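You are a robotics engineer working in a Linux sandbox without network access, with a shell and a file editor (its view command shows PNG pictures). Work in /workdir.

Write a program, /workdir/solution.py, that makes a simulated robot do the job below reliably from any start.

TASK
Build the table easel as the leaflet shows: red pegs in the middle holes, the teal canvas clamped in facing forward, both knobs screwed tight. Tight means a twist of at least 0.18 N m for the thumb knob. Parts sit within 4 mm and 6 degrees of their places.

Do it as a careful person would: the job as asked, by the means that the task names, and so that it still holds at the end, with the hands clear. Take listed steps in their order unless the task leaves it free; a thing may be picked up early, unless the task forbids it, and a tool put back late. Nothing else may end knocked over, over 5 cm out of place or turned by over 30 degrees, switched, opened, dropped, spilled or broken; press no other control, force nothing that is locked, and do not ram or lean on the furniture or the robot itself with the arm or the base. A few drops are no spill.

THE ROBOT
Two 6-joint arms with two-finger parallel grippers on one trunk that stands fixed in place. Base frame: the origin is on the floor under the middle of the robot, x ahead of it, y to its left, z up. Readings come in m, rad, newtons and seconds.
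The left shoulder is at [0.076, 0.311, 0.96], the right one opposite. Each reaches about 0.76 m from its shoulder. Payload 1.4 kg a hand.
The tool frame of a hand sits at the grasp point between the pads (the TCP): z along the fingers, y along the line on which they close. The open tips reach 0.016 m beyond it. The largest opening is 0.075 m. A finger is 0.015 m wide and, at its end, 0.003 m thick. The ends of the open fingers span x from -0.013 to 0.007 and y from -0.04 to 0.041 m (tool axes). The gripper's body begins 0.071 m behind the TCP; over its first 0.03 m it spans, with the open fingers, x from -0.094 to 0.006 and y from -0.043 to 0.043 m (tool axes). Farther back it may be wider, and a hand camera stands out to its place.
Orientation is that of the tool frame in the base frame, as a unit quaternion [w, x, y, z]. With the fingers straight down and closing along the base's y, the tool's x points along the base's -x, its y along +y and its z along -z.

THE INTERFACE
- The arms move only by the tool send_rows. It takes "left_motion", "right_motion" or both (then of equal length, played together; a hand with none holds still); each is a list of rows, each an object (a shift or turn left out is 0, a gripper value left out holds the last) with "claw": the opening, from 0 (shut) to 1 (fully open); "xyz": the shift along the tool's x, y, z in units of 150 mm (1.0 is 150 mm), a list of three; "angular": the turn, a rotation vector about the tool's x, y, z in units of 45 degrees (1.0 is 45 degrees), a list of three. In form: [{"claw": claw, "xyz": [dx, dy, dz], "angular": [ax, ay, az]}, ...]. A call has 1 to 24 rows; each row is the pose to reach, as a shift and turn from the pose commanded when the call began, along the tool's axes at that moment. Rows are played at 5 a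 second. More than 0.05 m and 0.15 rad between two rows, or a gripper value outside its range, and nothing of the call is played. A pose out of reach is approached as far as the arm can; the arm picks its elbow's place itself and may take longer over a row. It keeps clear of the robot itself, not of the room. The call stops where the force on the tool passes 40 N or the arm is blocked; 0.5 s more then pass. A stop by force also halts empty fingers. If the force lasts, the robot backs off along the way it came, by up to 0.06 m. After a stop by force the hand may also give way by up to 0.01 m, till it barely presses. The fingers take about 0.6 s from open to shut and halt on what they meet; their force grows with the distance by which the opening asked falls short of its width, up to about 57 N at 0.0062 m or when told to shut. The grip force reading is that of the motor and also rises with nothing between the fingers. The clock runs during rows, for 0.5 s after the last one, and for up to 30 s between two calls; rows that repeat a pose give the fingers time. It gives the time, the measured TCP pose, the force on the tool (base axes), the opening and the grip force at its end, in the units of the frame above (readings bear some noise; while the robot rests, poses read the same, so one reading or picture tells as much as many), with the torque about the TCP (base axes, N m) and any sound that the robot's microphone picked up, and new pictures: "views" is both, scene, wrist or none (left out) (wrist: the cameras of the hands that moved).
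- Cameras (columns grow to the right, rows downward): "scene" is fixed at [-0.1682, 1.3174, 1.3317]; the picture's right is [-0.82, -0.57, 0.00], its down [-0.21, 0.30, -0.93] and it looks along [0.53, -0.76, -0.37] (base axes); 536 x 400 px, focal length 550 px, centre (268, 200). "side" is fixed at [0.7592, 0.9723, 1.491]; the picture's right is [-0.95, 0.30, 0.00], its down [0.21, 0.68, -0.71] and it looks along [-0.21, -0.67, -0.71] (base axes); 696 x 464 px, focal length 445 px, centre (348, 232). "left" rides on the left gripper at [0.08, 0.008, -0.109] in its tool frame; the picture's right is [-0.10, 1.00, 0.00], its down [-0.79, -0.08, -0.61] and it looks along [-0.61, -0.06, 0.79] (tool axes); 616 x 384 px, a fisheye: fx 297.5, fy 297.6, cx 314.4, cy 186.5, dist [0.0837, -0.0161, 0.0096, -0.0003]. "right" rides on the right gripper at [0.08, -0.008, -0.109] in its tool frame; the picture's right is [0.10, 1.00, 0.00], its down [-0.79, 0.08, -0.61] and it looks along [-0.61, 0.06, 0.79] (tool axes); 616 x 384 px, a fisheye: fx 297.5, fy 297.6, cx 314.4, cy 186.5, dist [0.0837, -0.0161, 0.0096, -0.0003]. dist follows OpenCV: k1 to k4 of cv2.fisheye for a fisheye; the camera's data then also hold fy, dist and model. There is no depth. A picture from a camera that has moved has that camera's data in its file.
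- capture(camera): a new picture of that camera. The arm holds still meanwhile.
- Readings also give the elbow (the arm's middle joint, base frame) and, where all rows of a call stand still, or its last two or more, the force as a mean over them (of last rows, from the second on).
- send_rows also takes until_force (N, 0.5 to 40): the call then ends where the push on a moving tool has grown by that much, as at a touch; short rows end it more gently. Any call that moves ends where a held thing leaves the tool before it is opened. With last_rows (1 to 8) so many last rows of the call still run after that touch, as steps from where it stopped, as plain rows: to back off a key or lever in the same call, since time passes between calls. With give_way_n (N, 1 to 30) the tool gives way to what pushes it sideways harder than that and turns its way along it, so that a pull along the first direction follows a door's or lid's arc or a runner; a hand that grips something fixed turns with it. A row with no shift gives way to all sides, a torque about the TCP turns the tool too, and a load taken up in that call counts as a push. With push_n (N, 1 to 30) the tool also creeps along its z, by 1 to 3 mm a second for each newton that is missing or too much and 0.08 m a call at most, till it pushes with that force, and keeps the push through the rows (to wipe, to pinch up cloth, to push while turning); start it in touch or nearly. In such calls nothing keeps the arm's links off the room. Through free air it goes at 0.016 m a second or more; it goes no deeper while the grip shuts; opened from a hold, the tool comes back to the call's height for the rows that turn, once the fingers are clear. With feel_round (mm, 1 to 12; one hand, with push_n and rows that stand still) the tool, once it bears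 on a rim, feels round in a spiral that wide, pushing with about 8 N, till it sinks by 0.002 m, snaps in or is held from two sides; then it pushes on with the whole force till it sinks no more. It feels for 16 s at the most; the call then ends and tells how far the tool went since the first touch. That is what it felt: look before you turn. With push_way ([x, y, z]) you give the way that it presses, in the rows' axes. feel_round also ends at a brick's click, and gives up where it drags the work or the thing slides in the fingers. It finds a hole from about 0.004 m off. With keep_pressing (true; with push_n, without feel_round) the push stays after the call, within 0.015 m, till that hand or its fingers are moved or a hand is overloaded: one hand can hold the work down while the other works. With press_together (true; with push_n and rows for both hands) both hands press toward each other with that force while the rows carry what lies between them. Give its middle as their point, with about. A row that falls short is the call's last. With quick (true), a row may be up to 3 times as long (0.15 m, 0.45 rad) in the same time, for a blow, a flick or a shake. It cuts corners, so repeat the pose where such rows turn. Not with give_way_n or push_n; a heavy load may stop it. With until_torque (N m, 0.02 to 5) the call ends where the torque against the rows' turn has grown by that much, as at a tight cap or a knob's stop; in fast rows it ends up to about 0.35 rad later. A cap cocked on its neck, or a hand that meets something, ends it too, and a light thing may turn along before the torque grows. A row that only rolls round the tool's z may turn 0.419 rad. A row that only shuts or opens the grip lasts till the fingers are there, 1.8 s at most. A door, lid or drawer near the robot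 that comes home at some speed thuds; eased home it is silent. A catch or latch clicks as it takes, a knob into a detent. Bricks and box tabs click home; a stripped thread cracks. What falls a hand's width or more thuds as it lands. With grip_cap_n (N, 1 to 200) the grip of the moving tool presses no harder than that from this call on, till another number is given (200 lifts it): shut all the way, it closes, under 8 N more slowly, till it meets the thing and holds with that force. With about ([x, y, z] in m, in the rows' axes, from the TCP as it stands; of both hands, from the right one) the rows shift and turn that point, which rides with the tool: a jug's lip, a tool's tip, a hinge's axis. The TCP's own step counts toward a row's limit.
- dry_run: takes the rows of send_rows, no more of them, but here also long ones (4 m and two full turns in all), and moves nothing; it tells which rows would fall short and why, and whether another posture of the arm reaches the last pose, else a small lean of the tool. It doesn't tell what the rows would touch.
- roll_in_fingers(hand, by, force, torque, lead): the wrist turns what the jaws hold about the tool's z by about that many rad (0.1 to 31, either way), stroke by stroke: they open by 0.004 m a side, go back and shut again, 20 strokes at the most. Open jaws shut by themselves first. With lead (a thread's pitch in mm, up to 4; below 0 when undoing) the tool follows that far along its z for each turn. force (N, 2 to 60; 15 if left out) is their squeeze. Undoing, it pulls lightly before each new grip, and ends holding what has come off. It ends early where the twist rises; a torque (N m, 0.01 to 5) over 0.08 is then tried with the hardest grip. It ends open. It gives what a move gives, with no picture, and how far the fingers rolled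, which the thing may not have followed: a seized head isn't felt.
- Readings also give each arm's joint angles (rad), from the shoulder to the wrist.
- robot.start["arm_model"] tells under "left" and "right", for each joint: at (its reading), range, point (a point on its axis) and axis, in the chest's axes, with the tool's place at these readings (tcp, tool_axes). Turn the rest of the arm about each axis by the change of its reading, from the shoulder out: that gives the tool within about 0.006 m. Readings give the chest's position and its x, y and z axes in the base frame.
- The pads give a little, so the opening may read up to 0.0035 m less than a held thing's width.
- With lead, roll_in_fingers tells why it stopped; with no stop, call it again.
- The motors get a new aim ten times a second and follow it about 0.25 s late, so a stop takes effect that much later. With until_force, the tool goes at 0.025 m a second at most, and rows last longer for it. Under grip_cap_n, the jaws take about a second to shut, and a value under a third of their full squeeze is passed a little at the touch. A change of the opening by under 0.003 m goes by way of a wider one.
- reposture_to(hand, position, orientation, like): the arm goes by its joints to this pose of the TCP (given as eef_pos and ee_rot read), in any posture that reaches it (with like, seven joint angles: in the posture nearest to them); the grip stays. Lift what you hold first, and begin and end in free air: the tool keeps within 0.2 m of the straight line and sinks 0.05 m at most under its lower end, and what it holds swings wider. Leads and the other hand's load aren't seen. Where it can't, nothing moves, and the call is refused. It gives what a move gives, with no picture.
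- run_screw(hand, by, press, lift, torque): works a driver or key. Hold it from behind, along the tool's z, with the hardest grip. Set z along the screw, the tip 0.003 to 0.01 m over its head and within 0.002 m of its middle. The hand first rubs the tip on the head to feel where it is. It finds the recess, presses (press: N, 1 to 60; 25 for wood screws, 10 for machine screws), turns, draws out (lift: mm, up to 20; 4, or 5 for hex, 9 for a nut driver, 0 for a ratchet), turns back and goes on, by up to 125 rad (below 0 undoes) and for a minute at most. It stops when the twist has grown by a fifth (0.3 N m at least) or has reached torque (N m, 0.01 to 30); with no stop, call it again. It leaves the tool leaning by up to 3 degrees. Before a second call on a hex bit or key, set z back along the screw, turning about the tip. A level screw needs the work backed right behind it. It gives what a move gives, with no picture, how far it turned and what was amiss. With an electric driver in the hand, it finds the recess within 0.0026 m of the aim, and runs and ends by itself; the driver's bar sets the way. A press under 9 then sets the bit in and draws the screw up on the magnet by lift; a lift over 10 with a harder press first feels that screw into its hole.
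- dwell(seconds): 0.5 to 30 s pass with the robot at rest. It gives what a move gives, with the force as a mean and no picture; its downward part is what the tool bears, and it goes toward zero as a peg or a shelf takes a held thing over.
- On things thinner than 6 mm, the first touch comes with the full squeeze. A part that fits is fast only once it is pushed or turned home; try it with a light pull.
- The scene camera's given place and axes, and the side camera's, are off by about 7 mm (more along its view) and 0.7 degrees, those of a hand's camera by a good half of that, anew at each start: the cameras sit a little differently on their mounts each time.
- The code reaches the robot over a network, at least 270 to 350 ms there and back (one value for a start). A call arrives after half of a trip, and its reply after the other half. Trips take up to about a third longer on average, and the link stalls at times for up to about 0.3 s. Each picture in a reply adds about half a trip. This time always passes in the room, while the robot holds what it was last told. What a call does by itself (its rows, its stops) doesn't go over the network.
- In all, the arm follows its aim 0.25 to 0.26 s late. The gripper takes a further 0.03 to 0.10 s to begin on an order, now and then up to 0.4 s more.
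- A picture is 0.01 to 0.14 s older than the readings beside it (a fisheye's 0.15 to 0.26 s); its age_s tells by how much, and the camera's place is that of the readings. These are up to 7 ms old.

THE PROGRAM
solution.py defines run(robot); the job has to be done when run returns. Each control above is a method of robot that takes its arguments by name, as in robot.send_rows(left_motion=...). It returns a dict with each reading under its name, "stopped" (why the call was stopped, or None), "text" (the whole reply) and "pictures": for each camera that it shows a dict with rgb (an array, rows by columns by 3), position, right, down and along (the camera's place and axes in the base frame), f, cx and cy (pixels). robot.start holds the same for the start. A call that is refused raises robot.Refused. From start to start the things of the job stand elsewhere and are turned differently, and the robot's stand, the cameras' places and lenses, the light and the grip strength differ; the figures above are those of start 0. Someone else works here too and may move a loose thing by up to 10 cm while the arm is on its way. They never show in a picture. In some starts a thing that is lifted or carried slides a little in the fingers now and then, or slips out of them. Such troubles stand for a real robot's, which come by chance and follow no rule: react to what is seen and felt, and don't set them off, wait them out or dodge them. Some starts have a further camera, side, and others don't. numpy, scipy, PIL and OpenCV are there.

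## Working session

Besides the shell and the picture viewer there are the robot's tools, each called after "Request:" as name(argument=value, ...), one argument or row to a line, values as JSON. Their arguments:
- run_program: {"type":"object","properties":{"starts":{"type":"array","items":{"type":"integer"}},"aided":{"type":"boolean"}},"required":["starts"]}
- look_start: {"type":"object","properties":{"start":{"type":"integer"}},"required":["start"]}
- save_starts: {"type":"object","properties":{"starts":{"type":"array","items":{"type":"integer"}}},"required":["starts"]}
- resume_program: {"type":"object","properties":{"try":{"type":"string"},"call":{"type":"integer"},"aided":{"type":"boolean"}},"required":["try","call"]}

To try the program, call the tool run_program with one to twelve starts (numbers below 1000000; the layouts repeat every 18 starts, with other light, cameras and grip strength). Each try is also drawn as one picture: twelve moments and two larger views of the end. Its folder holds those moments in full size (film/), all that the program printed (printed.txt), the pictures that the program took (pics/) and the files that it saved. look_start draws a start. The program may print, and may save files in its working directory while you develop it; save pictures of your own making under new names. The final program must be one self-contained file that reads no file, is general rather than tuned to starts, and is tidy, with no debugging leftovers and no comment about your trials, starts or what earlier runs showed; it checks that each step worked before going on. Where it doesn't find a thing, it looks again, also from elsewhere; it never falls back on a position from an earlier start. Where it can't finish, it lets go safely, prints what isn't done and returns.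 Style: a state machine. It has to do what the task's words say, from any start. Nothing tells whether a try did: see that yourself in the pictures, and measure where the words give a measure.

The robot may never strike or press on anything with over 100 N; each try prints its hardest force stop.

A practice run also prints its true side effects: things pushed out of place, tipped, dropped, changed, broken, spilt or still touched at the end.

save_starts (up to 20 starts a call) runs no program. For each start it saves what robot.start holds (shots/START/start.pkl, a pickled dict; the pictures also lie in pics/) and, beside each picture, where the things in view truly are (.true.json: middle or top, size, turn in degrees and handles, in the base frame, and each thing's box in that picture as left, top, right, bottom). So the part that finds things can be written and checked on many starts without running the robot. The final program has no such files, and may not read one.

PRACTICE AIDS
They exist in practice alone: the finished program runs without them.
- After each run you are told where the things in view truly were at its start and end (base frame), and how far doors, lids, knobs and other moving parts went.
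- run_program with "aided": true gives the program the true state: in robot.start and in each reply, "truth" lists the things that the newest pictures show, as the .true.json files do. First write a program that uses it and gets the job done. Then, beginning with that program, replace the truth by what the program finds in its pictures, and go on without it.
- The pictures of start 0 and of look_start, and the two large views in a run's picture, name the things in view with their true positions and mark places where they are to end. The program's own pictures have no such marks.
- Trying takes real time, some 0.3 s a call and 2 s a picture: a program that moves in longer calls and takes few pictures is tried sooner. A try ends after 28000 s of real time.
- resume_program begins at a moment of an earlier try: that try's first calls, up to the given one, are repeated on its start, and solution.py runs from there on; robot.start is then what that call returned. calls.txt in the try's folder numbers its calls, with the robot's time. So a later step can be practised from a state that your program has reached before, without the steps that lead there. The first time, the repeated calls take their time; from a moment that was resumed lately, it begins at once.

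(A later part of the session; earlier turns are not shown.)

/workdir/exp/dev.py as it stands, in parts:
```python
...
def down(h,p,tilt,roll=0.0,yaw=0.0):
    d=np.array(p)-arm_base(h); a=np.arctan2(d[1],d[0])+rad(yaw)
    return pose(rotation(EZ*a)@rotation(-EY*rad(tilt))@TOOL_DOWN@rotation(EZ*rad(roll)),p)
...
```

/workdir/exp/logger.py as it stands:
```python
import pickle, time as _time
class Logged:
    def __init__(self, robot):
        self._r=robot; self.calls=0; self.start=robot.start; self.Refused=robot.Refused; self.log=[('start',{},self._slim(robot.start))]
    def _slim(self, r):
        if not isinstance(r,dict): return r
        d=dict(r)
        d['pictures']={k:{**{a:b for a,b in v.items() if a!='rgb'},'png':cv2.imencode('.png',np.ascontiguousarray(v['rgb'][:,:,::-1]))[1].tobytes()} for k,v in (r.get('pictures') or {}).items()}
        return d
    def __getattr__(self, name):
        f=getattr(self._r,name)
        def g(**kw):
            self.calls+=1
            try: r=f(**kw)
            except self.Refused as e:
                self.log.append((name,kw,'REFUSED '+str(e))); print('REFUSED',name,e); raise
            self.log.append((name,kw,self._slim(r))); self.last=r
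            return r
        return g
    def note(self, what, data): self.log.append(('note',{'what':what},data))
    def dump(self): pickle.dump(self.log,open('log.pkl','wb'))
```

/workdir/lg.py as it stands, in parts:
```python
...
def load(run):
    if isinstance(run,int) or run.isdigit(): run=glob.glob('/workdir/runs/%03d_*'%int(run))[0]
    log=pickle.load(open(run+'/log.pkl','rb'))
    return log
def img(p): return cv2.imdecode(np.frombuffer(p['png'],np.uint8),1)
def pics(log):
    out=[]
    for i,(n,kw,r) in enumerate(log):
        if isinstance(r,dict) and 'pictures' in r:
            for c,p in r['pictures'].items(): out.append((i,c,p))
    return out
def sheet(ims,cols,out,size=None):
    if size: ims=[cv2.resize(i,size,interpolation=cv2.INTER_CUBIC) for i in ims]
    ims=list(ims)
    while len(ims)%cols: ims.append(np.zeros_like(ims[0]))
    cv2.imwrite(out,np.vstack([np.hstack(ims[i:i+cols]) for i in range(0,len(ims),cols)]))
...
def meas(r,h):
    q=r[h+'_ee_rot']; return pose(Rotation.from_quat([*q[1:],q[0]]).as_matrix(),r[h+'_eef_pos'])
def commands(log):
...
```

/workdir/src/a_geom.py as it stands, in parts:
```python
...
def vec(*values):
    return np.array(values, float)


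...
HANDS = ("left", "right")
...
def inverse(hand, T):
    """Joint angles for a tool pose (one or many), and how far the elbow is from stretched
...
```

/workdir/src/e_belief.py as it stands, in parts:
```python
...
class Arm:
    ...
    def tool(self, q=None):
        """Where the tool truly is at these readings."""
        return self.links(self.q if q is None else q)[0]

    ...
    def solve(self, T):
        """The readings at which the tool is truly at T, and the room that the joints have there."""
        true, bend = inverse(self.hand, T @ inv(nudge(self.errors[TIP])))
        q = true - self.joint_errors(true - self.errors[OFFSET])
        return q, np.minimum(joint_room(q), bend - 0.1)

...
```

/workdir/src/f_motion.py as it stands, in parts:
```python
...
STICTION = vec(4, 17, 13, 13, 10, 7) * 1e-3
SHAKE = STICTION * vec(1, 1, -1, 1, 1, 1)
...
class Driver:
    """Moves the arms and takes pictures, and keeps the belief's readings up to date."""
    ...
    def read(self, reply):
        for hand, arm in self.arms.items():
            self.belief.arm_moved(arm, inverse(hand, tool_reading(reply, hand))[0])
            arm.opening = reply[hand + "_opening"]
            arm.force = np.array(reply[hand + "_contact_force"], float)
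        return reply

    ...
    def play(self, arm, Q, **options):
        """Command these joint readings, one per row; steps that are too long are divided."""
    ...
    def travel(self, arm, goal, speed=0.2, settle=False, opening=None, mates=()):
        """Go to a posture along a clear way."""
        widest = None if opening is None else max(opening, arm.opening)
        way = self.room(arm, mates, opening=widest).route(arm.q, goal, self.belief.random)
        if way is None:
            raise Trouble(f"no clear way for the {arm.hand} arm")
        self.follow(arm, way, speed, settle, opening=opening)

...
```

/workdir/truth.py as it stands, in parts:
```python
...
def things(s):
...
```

```bash
cd /workdir; cat dev.py lg.py truth.py build.py; python3 - <<'E'
import truth
for t in truth.things(0): print(t)
E
```

```text
# offline helpers that work with the real modules
import sys; sys.path.insert(0,'/workdir/src')
from lg import *
from e_belief import *
from truth import things
import time
KIND={'easel foot':'foot','easel upright':'upright','stop peg':'peg','palette cup':'cup','easel ledge':'ledge','teal canvas':'canvas','canvas clamp':'clamp','head rail':'rail','thumb knob':'knob','peg block':'peg block','canvas block':'canvas block','easel leaflet':'leaflet'}
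def true_pose(x):
    c=x['centre'];y=rad(x['yaw']);k=KIND[x['name']]
    if k=='upright': return flat(c[0],c[1],0.747,y)@turn(EX,-np.pi/2)@shift(0,0,-0.1335)
    if k=='peg': return flat(*c,y)@turn(EX,PEGSIGN*rad(x['tilt']))@shift(0,0,0.002)
    return flat(c[0],c[1],x['foot_top_z'][0],y)
PEGSIGN=-1
def pic(p): return {**p,'rgb':img(p)[:,:,::-1]} if 'png' in p else p
def overlay(B,view,s=2,bodies=None,box=None,gamma=0.75,fingers=False,none=False):
    im=cv2.resize((255*(view.image[:,:,::-1]/255).clip(0,1)**gamma).astype(np.uint8),None,fx=s,fy=s,interpolation=cv2.INTER_CUBIC)
    C=B.camera(view); eye=C[:3,3]
    items=[(b.shape,b.pose,B.scenery(b)) for b in (bodies or B.bodies)]
    if none: items=[]
    if fingers: items+=[(sh,T,[]) for sh,T in B.arms[view.hand].gripper()]
    for sh,T,oth in items:
        k,P,_,_=sh.edges_seen_from(apply(inv(T),eye)); P=P[~sh.hides(apply(inv(T),eye),sh.points[k],-0.0003)]; P=apply(T,P); P=P[~hidden(eye,P,oth,0)]
        Pc=apply(inv(C),P); Pc=Pc[Pc[:,2]>0.01]
        for u in (view.project(Pc)+.5)*s-.5:
            if 0<=u[0]<im.shape[1]-1 and 0<=u[1]<im.shape[0]-1: cv2.circle(im,(int(round(u[0])),int(round(u[1]))),1 if s>2.5 else 0,(255,255,0),-1)
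    if box: im=im[int(box[1]*s):int(box[3]*s),int(box[0]*s):int(box[2]*s)]
    return im
def start_belief(r):
    B=Belief({h:inv(meas(r,h))@camera_pose(r['pictures'][h]) for h in HANDS})
    for h in HANDS: B.arms[h].q=inverse(h,meas(r,h))[0]
    return B
def view_of(B,h,p):
    a=B.arms[h]; v=View(h,pic(p),a.mount,a.table_colour); a.table_colour=v.table_colour; return v
exec(open('/workdir/exp/dev.py').read().split('def save_state')[1].join(['def save_state','']))
def looks(run):
    """(call index, hand, belief after the look, view)"""
    log=load(run); out=[]; n=0; last=None
    for name,kw,r in log:
        if name not in('note','start'): n+=1
        if name=='capture': last=(n,kw['camera'],r['pictures'][kw['camera']])
        if name=='note' and kw['what']=='state' and last:
            out.append((*last,r)); last=None
    return out
def scene_at(item):
    n,h,p,st=item; B=belief_from(pickle.loads(st)); return B,view_of(B,h,p)
def film(run,calls,s=1.5,cols=2,out='tmp/a.png',box=None,raw=False,offset=0):
    ims=[]
    for it in looks(run):
        if it[0]+offset in calls:
            B,v=scene_at(it); im=overlay(B,v,s,bodies=[None] if 0 else None,box=box) if not raw else overlay(B,v,s,box=box,none=True)
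            cv2.putText(im,'%d %s'%(it[0]+offset,it[1]),(5,20),0,0.6,(0,255,255),2); ims.append(im)
    sheet(ims,cols,out)
import pickle, cv2, numpy as np, glob, sys
def load(run):
    if isinstance(run,int) or run.isdigit(): run=glob.glob('/workdir/runs/%03d_*'%int(run))[0]
    log=pickle.load(open(run+'/log.pkl','rb'))
    return log
def img(p): return cv2.imdecode(np.frombuffer(p['png'],np.uint8),1)
def pics(log):
    out=[]
    for i,(n,kw,r) in enumerate(log):
        if isinstance(r,dict) and 'pictures' in r:
            for c,p in r['pictures'].items(): out.append((i,c,p))
    return out
def sheet(ims,cols,out,size=None):
    if size: ims=[cv2.resize(i,size,interpolation=cv2.INTER_CUBIC) for i in ims]
    ims=list(ims)
    while len(ims)%cols: ims.append(np.zeros_like(ims[0]))
    cv2.imwrite(out,np.vstack([np.hstack(ims[i:i+cols]) for i in range(0,len(ims),cols)]))
sys.path.insert(0,'/workdir/src')
from a_geom import *
def meas(r,h):
    q=r[h+'_ee_rot']; return pose(Rotation.from_quat([*q[1:],q[0]]).as_matrix(),r[h+'_eef_pos'])
def commands(log):
    cmd={h:meas(log[0][2],h) for h in HANDS}
    for i,(n,kw,r) in enumerate(log):
        if isinstance(r,str): continue
        if n=='reposture_to':
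            h=kw['hand'];q=kw['orientation'];cmd[h]=pose(Rotation.from_quat([*q[1:],q[0]]).as_matrix(),kw['position'])
        elif n=='send_rows':
            h=[k for k in kw if 'motion' in k][0][:-7]; row=kw[h+'_motion'][-1]
            cmd[h]=cmd[h]@pose(rotation(np.array(row.get('angular',[0,0,0]))*np.pi/4),np.array(row.get('xyz',[0,0,0]))*0.15)
        else: continue
        yield i,h,cmd[h],r
np.set_printoptions(precision=1,suppress=True,linewidth=200,formatter={'float':lambda x:'%6.1f'%x})
def plot(series,w=220,h=220,title=''):
    im=np.full((h,w,3),255,np.uint8)
    X=np.concatenate([np.asarray(s[0],float) for s in series]);Y=np.concatenate([np.asarray(s[1],float) for s in series])
    x0,x1,y0,y1=X.min(),X.max()+1e-9,Y.min(),Y.max()+1e-9
    cols=[(200,0,0),(0,0,220),(0,150,0),(0,0,0),(200,0,200),(0,160,200)]
    for k,(x,y) in enumerate(series):
        p=np.c_[10+(np.asarray(x)-x0)/(x1-x0)*(w-20),h-10-(np.asarray(y)-y0)/(y1-y0)*(h-30)].astype(np.int32)
        cv2.polylines(im,[p],False,cols[k%6],1,cv2.LINE_AA)
        for q in p: cv2.circle(im,tuple(map(int,q)),1,cols[k%6],-1)
    cv2.putText(im,'%s y %.1f..%.1f'%(title,y0,y1),(2,12),0,0.4,(0,0,0))
    cv2.rectangle(im,(0,0),(w-1,h-1),(180,180,180))
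    return im

def joints_from_reading(hand, reading):
    q, s = np.array(reading, float), SIDE[hand]
    return vec(-s * q[0], q[1], q[3], q[4], s * (q[5] - np.pi / 2), s * q[6])
import json
def things(s):
    th={}
    for cam in ['scene','side','left','right']:
        try: t=json.load(open(f'/workdir/shots/{s}/pics/000_{cam}.true.json'))
        except FileNotFoundError: continue
        for i,x in enumerate(t['things']):
            th[(x['name'],tuple(x['centre']))]=x
    return list(th.values())
import sys, re
def build(files, out='solution.py'):
    txt=''
    for f in files:
        s=open(f).read()
        s=re.sub(r'^from [a-z]_\w+ import \*\n','',s,flags=re.M)
        txt+=s.strip('\n')+'\n\n\n'
    open(out,'w').write(txt.rstrip('\n')+'\n')
    compile(txt,out,'exec')
    print('built',len(txt.splitlines()),'lines')
if __name__=='__main__': build(sys.argv[1:])
{'name': 'easel foot', 'centre': [0.528, 0.221, 0.769], 'size': [0.226, 0.205, 0.059], 'yaw': -94.0, 'tilt': 0, 'foot_top_z': [0.74, 0.799], 'box': [433, 166, 572, 287]}
{'name': 'easel upright', 'centre': [0.54, 0.376, 0.747], 'size': [0.02, 0.014, 0.267], 'yaw': -94.0, 'tilt': 90, 'foot_top_z': [0.74, 0.754], 'box': [508, 182, 590, 281]}
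{'name': 'stop peg', 'centre': [0.74, 0.046, 0.747], 'size': [0.014, 0.014, 0.036], 'yaw': 112.0, 'tilt': 90, 'foot_top_z': [0.74, 0.754]}
{'name': 'palette cup', 'centre': [0.427, -0.079, 0.754], 'size': [0.038, 0.038, 0.028], 'yaw': -113.0, 'tilt': 0, 'foot_top_z': [0.74, 0.768], 'box': [320, 142, 349, 175]}
{'name': 'easel upright', 'centre': [0.528, 0.442, 0.747], 'size': [0.02, 0.014, 0.267], 'yaw': -86.0, 'tilt': 90, 'foot_top_z': [0.74, 0.754], 'box': [538, 180, 608, 277]}
{'name': 'stop peg', 'centre': [0.578, -0.293, 0.747], 'size': [0.014, 0.014, 0.036], 'yaw': -1.0, 'tilt': 90, 'foot_top_z': [0.74, 0.754]}
{'name': 'palette cup', 'centre': [0.568, 0.0, 0.754], 'size': [0.038, 0.038, 0.028], 'yaw': 176.0, 'tilt': 0, 'foot_top_z': [0.74, 0.768], 'box': [354, 226, 376, 252]}
{'name': 'easel ledge', 'centre': [0.55, 0.585, 0.75], 'size': [0.262, 0.058, 0.02], 'yaw': 143.0, 'tilt': 0, 'foot_top_z': [0.74, 0.76], 'box': [550, 204, 646, 282]}
{'name': 'teal canvas', 'centre': [0.665, -0.018, 0.797], 'size': [0.152, 0.016, 0.102], 'yaw': -90.0, 'tilt': 0, 'foot_top_z': [0.746, 0.848], 'box': [299, 272, 376, 318]}
{'name': 'canvas clamp', 'centre': [0.452, 0.021, 0.748], 'size': [0.14, 0.048, 0.017], 'yaw': 167.0, 'tilt': 0, 'foot_top_z': [0.74, 0.757], 'box': [363, 129, 442, 217]}
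{'name': 'head rail', 'centre': [0.47, -0.166, 0.746], 'size': [0.14, 0.022, 0.012], 'yaw': 153.0, 'tilt': 0, 'foot_top_z': [0.74, 0.752], 'box': [237, 129, 301, 209]}
{'name': 'thumb knob', 'centre': [0.742, -0.078, 0.75], 'size': [0.028, 0.028, 0.02], 'yaw': 180.0, 'tilt': 0, 'foot_top_z': [0.74, 0.76]}
{'name': 'thumb knob', 'centre': [0.509, -0.267, 0.75], 'size': [0.028, 0.028, 0.02], 'yaw': -110.0, 'tilt': 0, 'foot_top_z': [0.74, 0.76]}
{'name': 'peg block', 'centre': [0.612, -0.175, 0.753], 'size': [0.084, 0.032, 0.026], 'yaw': -90.0, 'tilt': 0, 'foot_top_z': [0.74, 0.766], 'box': [230, 229, 283, 260]}
{'name': 'canvas block', 'centre': [0.665, -0.018, 0.753], 'size': [0.176, 0.06, 0.026], 'yaw': -90.0, 'tilt': 0, 'foot_top_z': [0.74, 0.766], 'box': [292, 251, 377, 285]}
```

View /workdir/start0/pics/000_side.png

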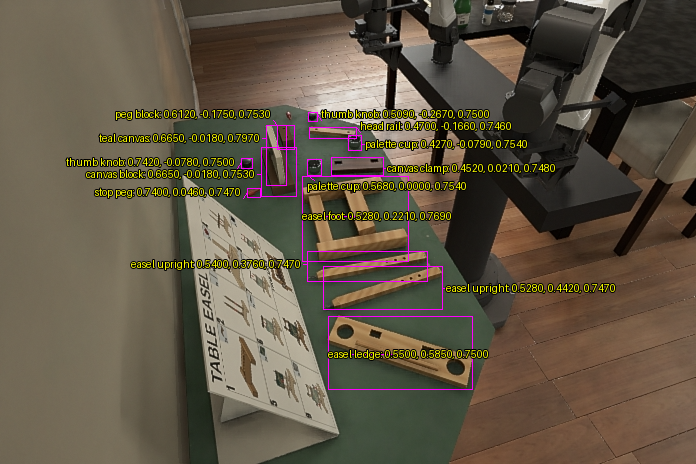

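```bash
cd /workdir; ls pics tmp runs/008_start0 runs/008_start0/film runs/003_start0 | head -150; python3 - <<'E'
import json
t=json.load(open('shots/0/pics/000_side.true.json')); print({k:v for k,v in t.items() if k!='things'})
print([x for x in t['things'] if 'leaflet' in x['name']])
E
```

```text
pics:

runs/003_start0:
calls.txt
film
film.png
log.pkl
pics
printed.txt
solution.py

runs/008_start0:
calls.txt
ck_above.pkl
ck_cal.pkl
ck_held.pkl
ck_pushed.pkl
film
film.png
log.pkl
pics
printed.txt
solution.py

runs/008_start0/film:
00_0s.png
01_14s.png
02_26s.png
03_42s.png
04_53s.png
05_72s.png
06_86s.png
07_102s.png
08_116s.png
09_133s.png
10_151s.png
11_164s.png

tmp:
a.png
a_geom_old.py
b.png
b1.pkl
cal_005_start0.pkl
cal_005_start18.pkl
cal_005_start36.pkl
p.png
scene0.png
scene1.png
side0.png
side1.png
{'time_s': 0.0}
[]
```

```bash
cd /workdir; for r in 002_start0 003_start0 004_start4; do echo $r; ls runs/$r/pics | grep png | tr '\n' ' '; echo; done; python3 - <<'E'
from lg import *
for r in (2,3):
    P=pics(load(r)); P=[p for p in P if p[1] in HANDS]
    ims=[]
    for i,c,p in P:
        im=cv2.resize(img(p),(308,192)); cv2.putText(im,'%d %s'%(i,c),(5,20),0,0.6,(0,255,255),2); ims.append(im)
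    sheet(ims,5,'tmp/s%d.png'%r)
E
```

```text
002_start0
000_left.png 000_right.png 000_scene.png 000_side.png 002_left.png 
003_start0
000_left.png 000_right.png 000_scene.png 000_side.png 002_left.png 004_left.png 008_left.png 010_left.png 013_left.png 015_left.png 017_left.png 020_left.png 022_left.png 025_left.png 027_left.png 029_left.png 032_left.png 035_left.png 038_left.png 040_left.png 043_left.png 045_right.png 047_right.png 050_right.png 052_right.png 055_right.png 057_right.png 060_right.png 062_right.png 065_right.png 067_right.png 075_scene.png 076_side.png 077_right.png 
004_start4
000_left.png 000_right.png 000_scene.png 000_side.png 136_left.png 140_left.png 143_left.png 147_left.png 150_left.png 155_right.png 158_right.png 161_right.png 165_right.png 168_right.png 169_scene.png 
```

View /workdir/tmp/s3.png

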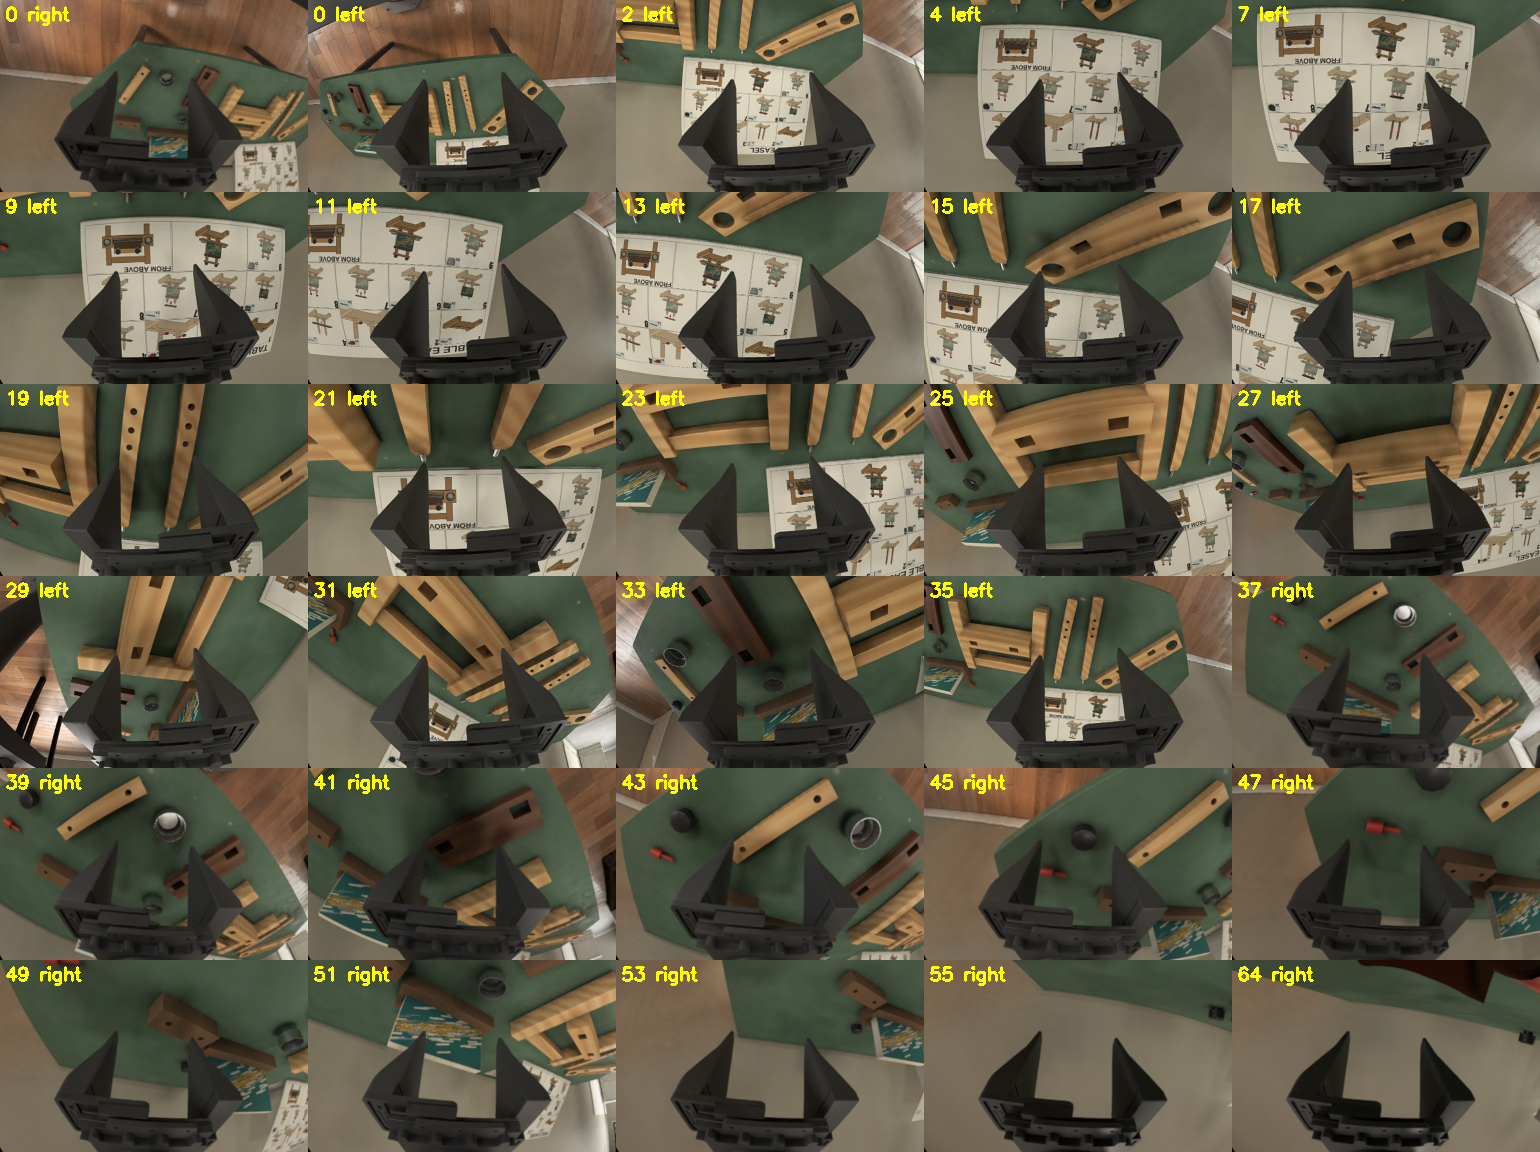

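View /workdir/tmp/s2.png

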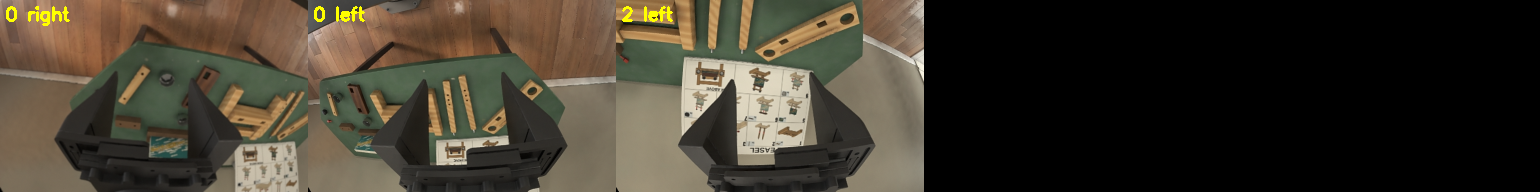

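```bash
cd /workdir; python3 - <<'E'
from lg import *
P={i:img(p) for i,c,p in pics(load(3)) if c in HANDS}
def cr(i,x0,y0,x1,y1,s,rot=False):
    im=P[i][y0:y1,x0:x1]; im=cv2.resize((255*(im/255.)**0.8).astype(np.uint8),None,fx=s,fy=s,interpolation=cv2.INTER_CUBIC)
    return im[::-1,::-1] if rot else im
cv2.imwrite('tmp/a.png',cr(7,30,0,520,330,3,True))
ims=[cr(45,260,90,380,210,4),cr(47,220,80,340,200,4),cr(43,430,60,550,180,4),cr(43,60,60,180,180,4),cr(47,340,0,460,120,4),cr(51,300,0,420,120,4)]
sheet(ims,3,'tmp/b.png')
E
```

```text
(no output)
```

View /workdir/tmp/a.png

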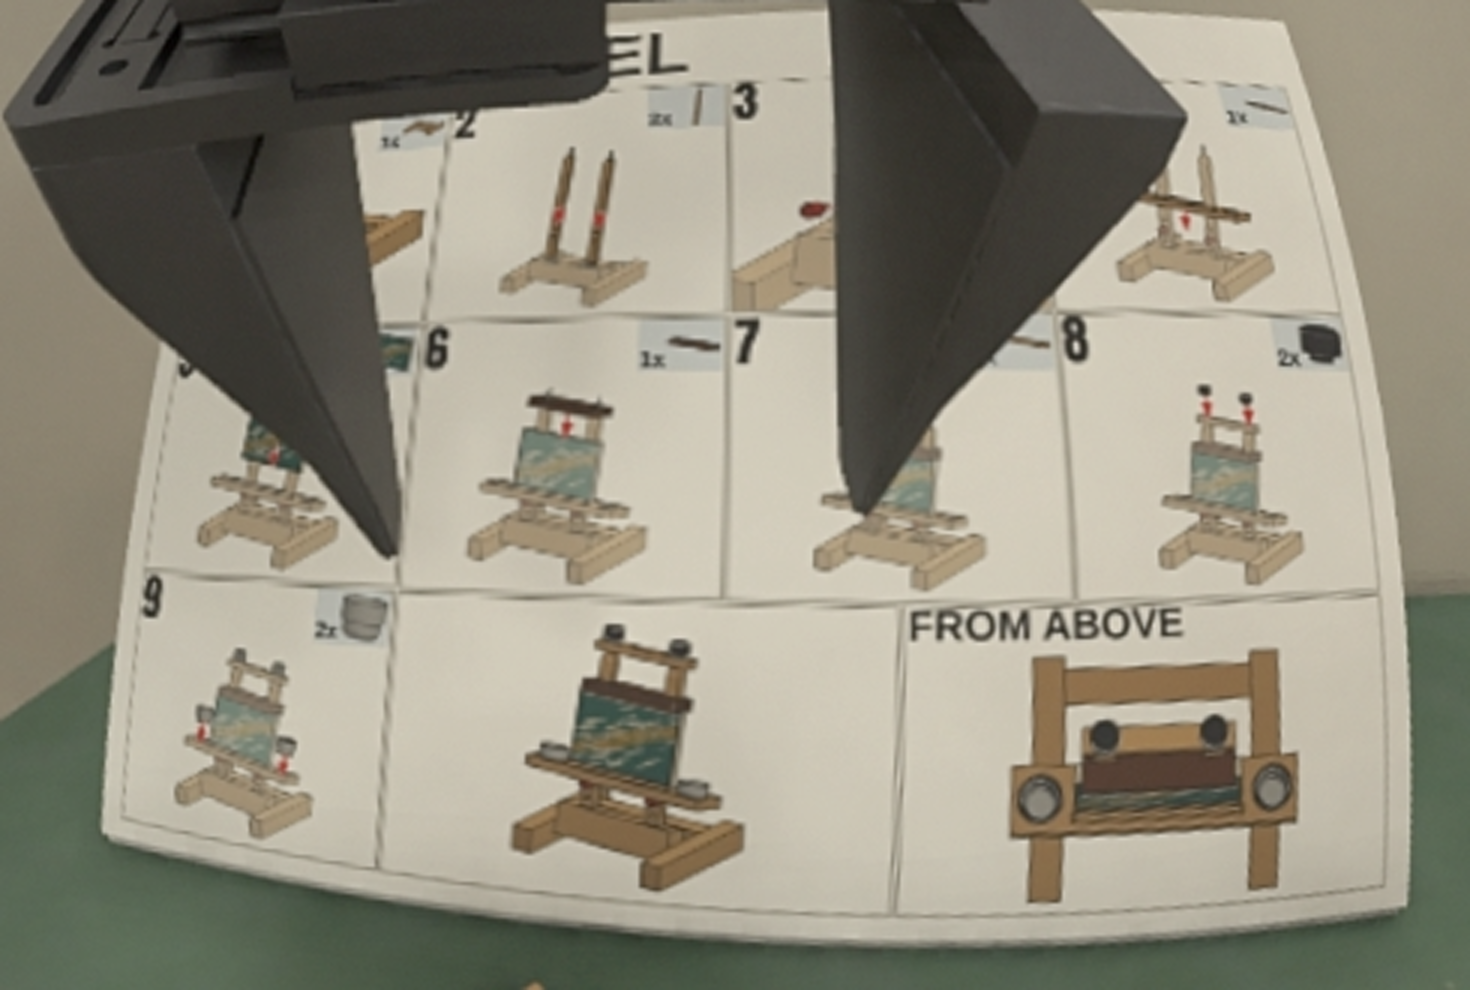

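View /workdir/tmp/b.png

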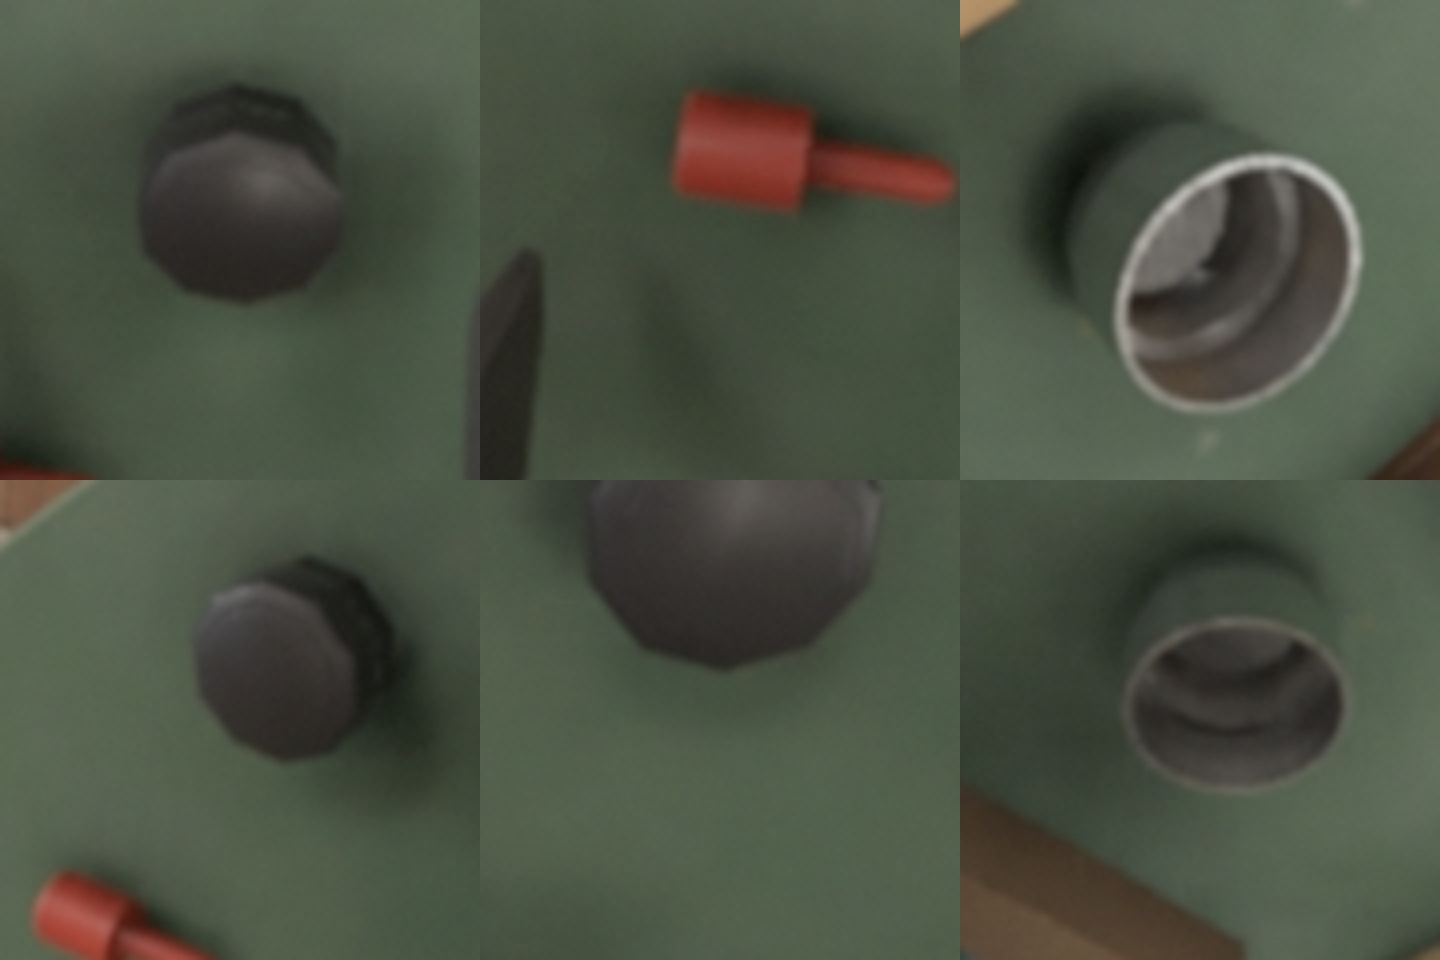

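```bash
cd /workdir; export OMP_NUM_THREADS=1 OPENBLAS_NUM_THREADS=1; cat runs/008_start0/printed.txt | tail -45 | cut -c1-170; python3 - <<'E'
from lg import *
log=load(8); 
for i,h,C,r in commands(log):
    kw=log[i][1]; n=len(kw.get(h+'_motion',[]))
    if h=='left' and i>25:
        qc=inverse(h,C)[0]; q=inverse(h,meas(r,h))[0]
        print(i,n,'q',np.degrees(q),'err',(q-qc)*1e3,'xyz',(meas(r,h)[:3,3]-C[:3,3])*1e3,'F',np.array(r[h+'_contact_force']))
E
```

```text
 [  -6.2    2.4    5.5   -0.7   -2.6   -1.6]
 [   0.0    0.2   -2.1   14.7   14.3    0.6]
 [   2.4   -0.0   -0.7   -2.8    3.1   -2.4]
 [   0.0    2.1   -3.3    4.5   19.2   -6.8]
 [  -1.7    0.3   -0.7    7.2   -4.0   -1.0]]
CK cal call 26
(array([   0.2,    1.0,    1.2,    0.9,    0.0,   -0.2]), np.float64(0.631410418052165))
  look left 29 foot 0.91/177 ledge 0.95/110 uprig 0.97/170 uprig 1.00/119 canva 0.90/37 canva 0.89/45 clamp 0.39/5 cup 0.48/26 peg 0.96/16
  look left 31 uprig 1.00/155
grasp miss [   0.4   -0.4   -0.8    0.0   -0.1   -0.3]
grip 0.0192 57.2 moved [   0.6   -0.8   -0.4   -0.0   -0.2   -0.2]
  look left 35 uprig 1.00/104
in hand change [   1.1    0.2   -0.4    0.0   -0.3   -0.4] 0.0192
CK held call 35
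(array([  -0.1,    0.0,    2.4,   -0.7,    0.0,    0.0]), np.float64(0.6391156926417985))
  look left 37 uprig 0.82/104
[([0.543, 0.268, 1.021], -94.0, 12), ([0.528, 0.442, 0.747], -86.0, 90)] [ 542.8  266.8 1018.2]
3
  look right 40 foot 0.70/141 uprig 0.93/57
  look right 42 foot 0.84/160 uprig 0.96/112
  look left 44 uprig 0.91/103
3 0.5873568770000013
  look right 47 foot 0.86/146 uprig 0.65/135
miss 0.0034519527738484036
pred [   0.4   -1.0    0.4   -0.9    0.1   -0.0]
  look right 52 foot 0.88/129 uprig 0.73/143
seen [  -1.1   -1.3    0.9   -0.8    0.4    0.1]
miss 0.0015292894365715487
pred [   0.9   -0.1    5.3    0.0   -0.0   -0.1]
  look right 57 foot 0.87/135 uprig 0.69/142
seen [  -0.2    0.5    6.2    0.1    0.2   -0.0]
CK above call 57
pushed -0.006 [  -1.3    1.6   -2.7    0.5    0.2    0.4] [   0.8    1.2    0.3] 0
  look right 59 foot 0.88/133 uprig 0.70/143
seen [  -1.6    1.8   -2.1    0.6    0.3    0.3] [([0.543, 0.269, 0.923], -94.0, 12), ([0.528, 0.442, 0.747], -86.0, 90)] [([0.528, 0.221, 0.769], -94.0, 0)]
pushed -0.016 [  -0.5    1.4  -11.4    0.5    0.2    0.2] [   0.0    1.2   -0.2] 0
  look right 61 foot 0.89/131 uprig 0.67/139
seen [  -1.1    1.3  -11.4    0.5    0.2    0.3] [([0.541, 0.269, 0.914], -94.0, 12), ([0.528, 0.442, 0.747], -86.0, 90)] [([0.527, 0.22, 0.769], -94.0, 0)]
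pushed -0.03 [  -1.6    1.5  -28.9    0.2    0.1    0.1] [  -0.2    0.9   -0.8] 0
  look right 63 foot 0.89/131 uprig 0.68/130
seen [  -1.6    1.6  -28.7    0.2    0.3    0.1] [([0.538, 0.269, 0.897], -94.0, 12), ([0.528, 0.442, 0.747], -86.0, 90)] [([0.527, 0.22, 0.769], -94.0, 0)]
pushed -0.042 [  -2.1    1.9  -34.6    1.2    0.1    0.3] [  -3.2    0.1    4.7] 0
  look right 65 foot 0.88/128 uprig 0.69/129
seen [  -2.1    2.5  -33.7    1.2    0.4    0.3] [([0.536, 0.269, 0.893], -94.0, 11), ([0.528, 0.442, 0.747], -86.0, 90)] [([0.526, 0.22, 0.769], -93.0, 0)]
CK pushed call 65
29 15 q [   8.7   53.4   65.3   59.5    1.3  -12.2] err [   2.7  -23.0   19.3    6.5   -6.0    7.0] xyz [  -4.0   -0.7    5.8] F [  -3.0    0.4    0.8]
32 17 q [   8.8   57.1   67.6   53.6    1.1  -12.6] err [   1.2    2.6   -1.7   -3.1   -0.7   -0.4] xyz [   0.7    0.5   -0.9] F [   1.8    0.9   -0.7]
35 15 q [   8.8   58.3   68.9   51.2    1.1  -12.1] err [   0.3   -3.6    4.1   -2.8   -1.0    5.1] xyz [  -0.0   -0.3    0.6] F [   1.4    0.1    0.0]
36 2 q [   8.8   58.2   69.3   50.9    1.1  -12.2] err [  -0.6   -5.9    9.7   -8.0   -1.4    3.9] xyz [  -0.1   -0.7    0.3] F [   0.9    0.7    1.3]
37 7 q [   8.7   54.2   66.6   58.3    1.0  -12.3] err [  -0.1   19.8   22.9  -19.1   -2.0    0.6] xyz [  -5.4   -1.2  -13.8] F [   0.0   -0.4   -1.1]
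41 18 q [  -4.4    2.5  138.4  -41.1    0.9    0.4] err [  -1.0   17.8   -6.6   21.6    2.1   -4.3] xyz [   0.4    0.0  -10.0] F [   1.7    0.5   -1.9]
51 20 q [  -4.4   18.4  142.8  -63.5    0.9    1.0] err [  -1.0   -6.8   -1.2  -30.5    0.7    7.1] xyz [   3.0   -0.9   10.5] F [  -0.7    1.4    1.6]
58 12 q [  -4.0   22.5  145.1  -67.2    0.5    0.6] err [   5.4    3.5    3.9   -9.4   -6.9   -0.4] xyz [  -0.5    1.4   -0.7] F [   1.5    0.0   -2.3]
59 12 q [  -4.5   22.2  145.0  -66.5    1.0    0.8] err [  -0.9    3.5    4.0    0.8   -2.5    2.4] xyz [  -1.6   -0.8   -3.1] F [   0.4   -0.2    0.2]
60 12 q [  -4.4   22.1  145.0  -66.4    1.1    0.8] err [  -1.3    3.3    5.8    7.3    0.6    1.9] xyz [  -2.7   -0.4   -5.1] F [  -0.3   -0.2   -1.6]
61 12 q [  -4.3   22.2  144.6  -66.0    1.0    0.7] err [  -2.1    5.1    0.2   20.9    0.9    0.5] xyz [  -2.2   -0.7   -7.1] F [   0.6   -0.8   -1.6]
64 12 q [  -4.4   22.1  144.8  -67.1    0.8    1.1] err [  -2.1    3.2    2.5    8.3   -0.1    2.6] xyz [  -1.7   -1.0   -4.2] F [   1.2    0.0   -1.9]
65 12 q [  -4.2   22.0  145.0  -66.8    0.5    0.9] err [   0.1    0.3    6.5   12.3   -6.0    1.0] xyz [  -3.1   -0.8   -5.2] F [   0.2   -0.3    0.5]
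66 12 q [  -4.2   22.2  144.9  -66.9    1.0    0.9] err [   0.4    2.0    7.4   12.6   -1.9    0.3] xyz [  -3.5    0.1   -6.3] F [  -0.1    0.3   -1.7]
67 12 q [  -4.3   21.9  144.7  -66.7    0.8    0.9] err [  -1.1   -3.2    5.4   17.1   -3.5    1.3] xyz [  -2.9   -0.9   -4.4] F [  -1.4    0.4    0.9]
71 13 q [  -4.3   24.3  145.4  -70.2    1.2    0.9] err [  -0.5   -3.7    2.9   10.3    3.6   -2.7] xyz [  -1.5    0.6   -1.7] F [   0.8    1.2    0.3]
74 13 q [  -4.4   26.3  145.9  -72.6    1.2    1.0] err [  -2.3  -10.8    1.6   19.7    3.0   -2.5] xyz [  -1.3   -0.4   -0.3] F [   0.0    1.2   -0.2]
77 13 q [  -4.1   30.4  146.5  -76.9    0.7    0.9] err [   3.3   -0.2    0.9   15.3   -4.8   -3.8] xyz [  -1.5    1.0   -3.7] F [  -0.2    0.9   -0.8]
80 13 q [  -4.0   32.7  147.3  -81.0    1.0    1.0] err [   2.4  -13.3    7.7    4.3   -0.7   -3.3] xyz [  -1.4    1.2    2.6] F [  -3.2    0.1    4.7]
```

```bash
cd /workdir; export OMP_NUM_THREADS=1 OPENBLAS_NUM_THREADS=1; cat > exp/e7.py <<'E'
def main(R):
    D=Driver(R); L=D.arms['left']; rng=np.random.default_rng(1)
    import hashlib
    k=int(open('/workdir/tmp/which').read()) if 0 else {'0':0,'18':1,'36':2,'54':3}.get(os.getcwd().split('start')[-1],None)
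    print(os.getcwd(),k)
    goal=[down('left',vec(0.52,0.2,0.97),78),down('left',vec(0.40,0.2,1.03),10),down('left',vec(0.58,0.1,0.95),48),down('left',vec(0.45,0.15,0.90),0)][k]
    q=L.solve(goal)[0]; D.travel(L,q); print(np.degrees(q))
    def alt(amp,pat=SHAKE,hold=1): return np.repeat(q+(amp*(-1)**np.arange(len(amp)))[:,None]*pat,hold,0)
    S={'A':lambda:alt(np.linspace(2,.6,11)),
       'B':lambda:alt(np.linspace(2.6,.4,21)),
       'C':lambda:alt(np.linspace(1.8,.4,10),hold=2),
       'D':lambda:alt(np.linspace(2,.6,11),SHAKE*vec(1,1,1,-1.5,1,1)),
       'E':lambda:q+np.r_[-2,-2,-2,np.linspace(-2,0.8,12),0.8][:,None]*STICTION*vec(1,1,1,1,1,1),
       'F':lambda:alt(np.linspace(2,.6,11),SHAKE*vec(1,1,1,2,1,1)),
       'G':lambda:alt(np.linspace(1.6,0.9,15),SHAKE*vec(1,1,1,1.3,1,1))}
    for name,f in S.items():
        E=[];X=[]
        for rep in range(7):
            off=q+rng.normal(0,1.5,6)*STICTION
            D.play(L,np.vstack([off,off,f(),q])); E.append((L.q-q)*1e3); X.append((L.tool()[:3,3]-goal[:3,3])*1e3)
        E=np.array(E);X=np.array(X); print(name,'mean',E.mean(0),'sd',E.std(0),'xyz',X.mean(0),X.std(0))
E
python3 build.py src/*.py exp/logger.py exp/dev.py exp/e7.py; grep files runs/008_start0/printed.txt
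```

```text
built 1235 lines
files True /workdir/runs/008_start0
```

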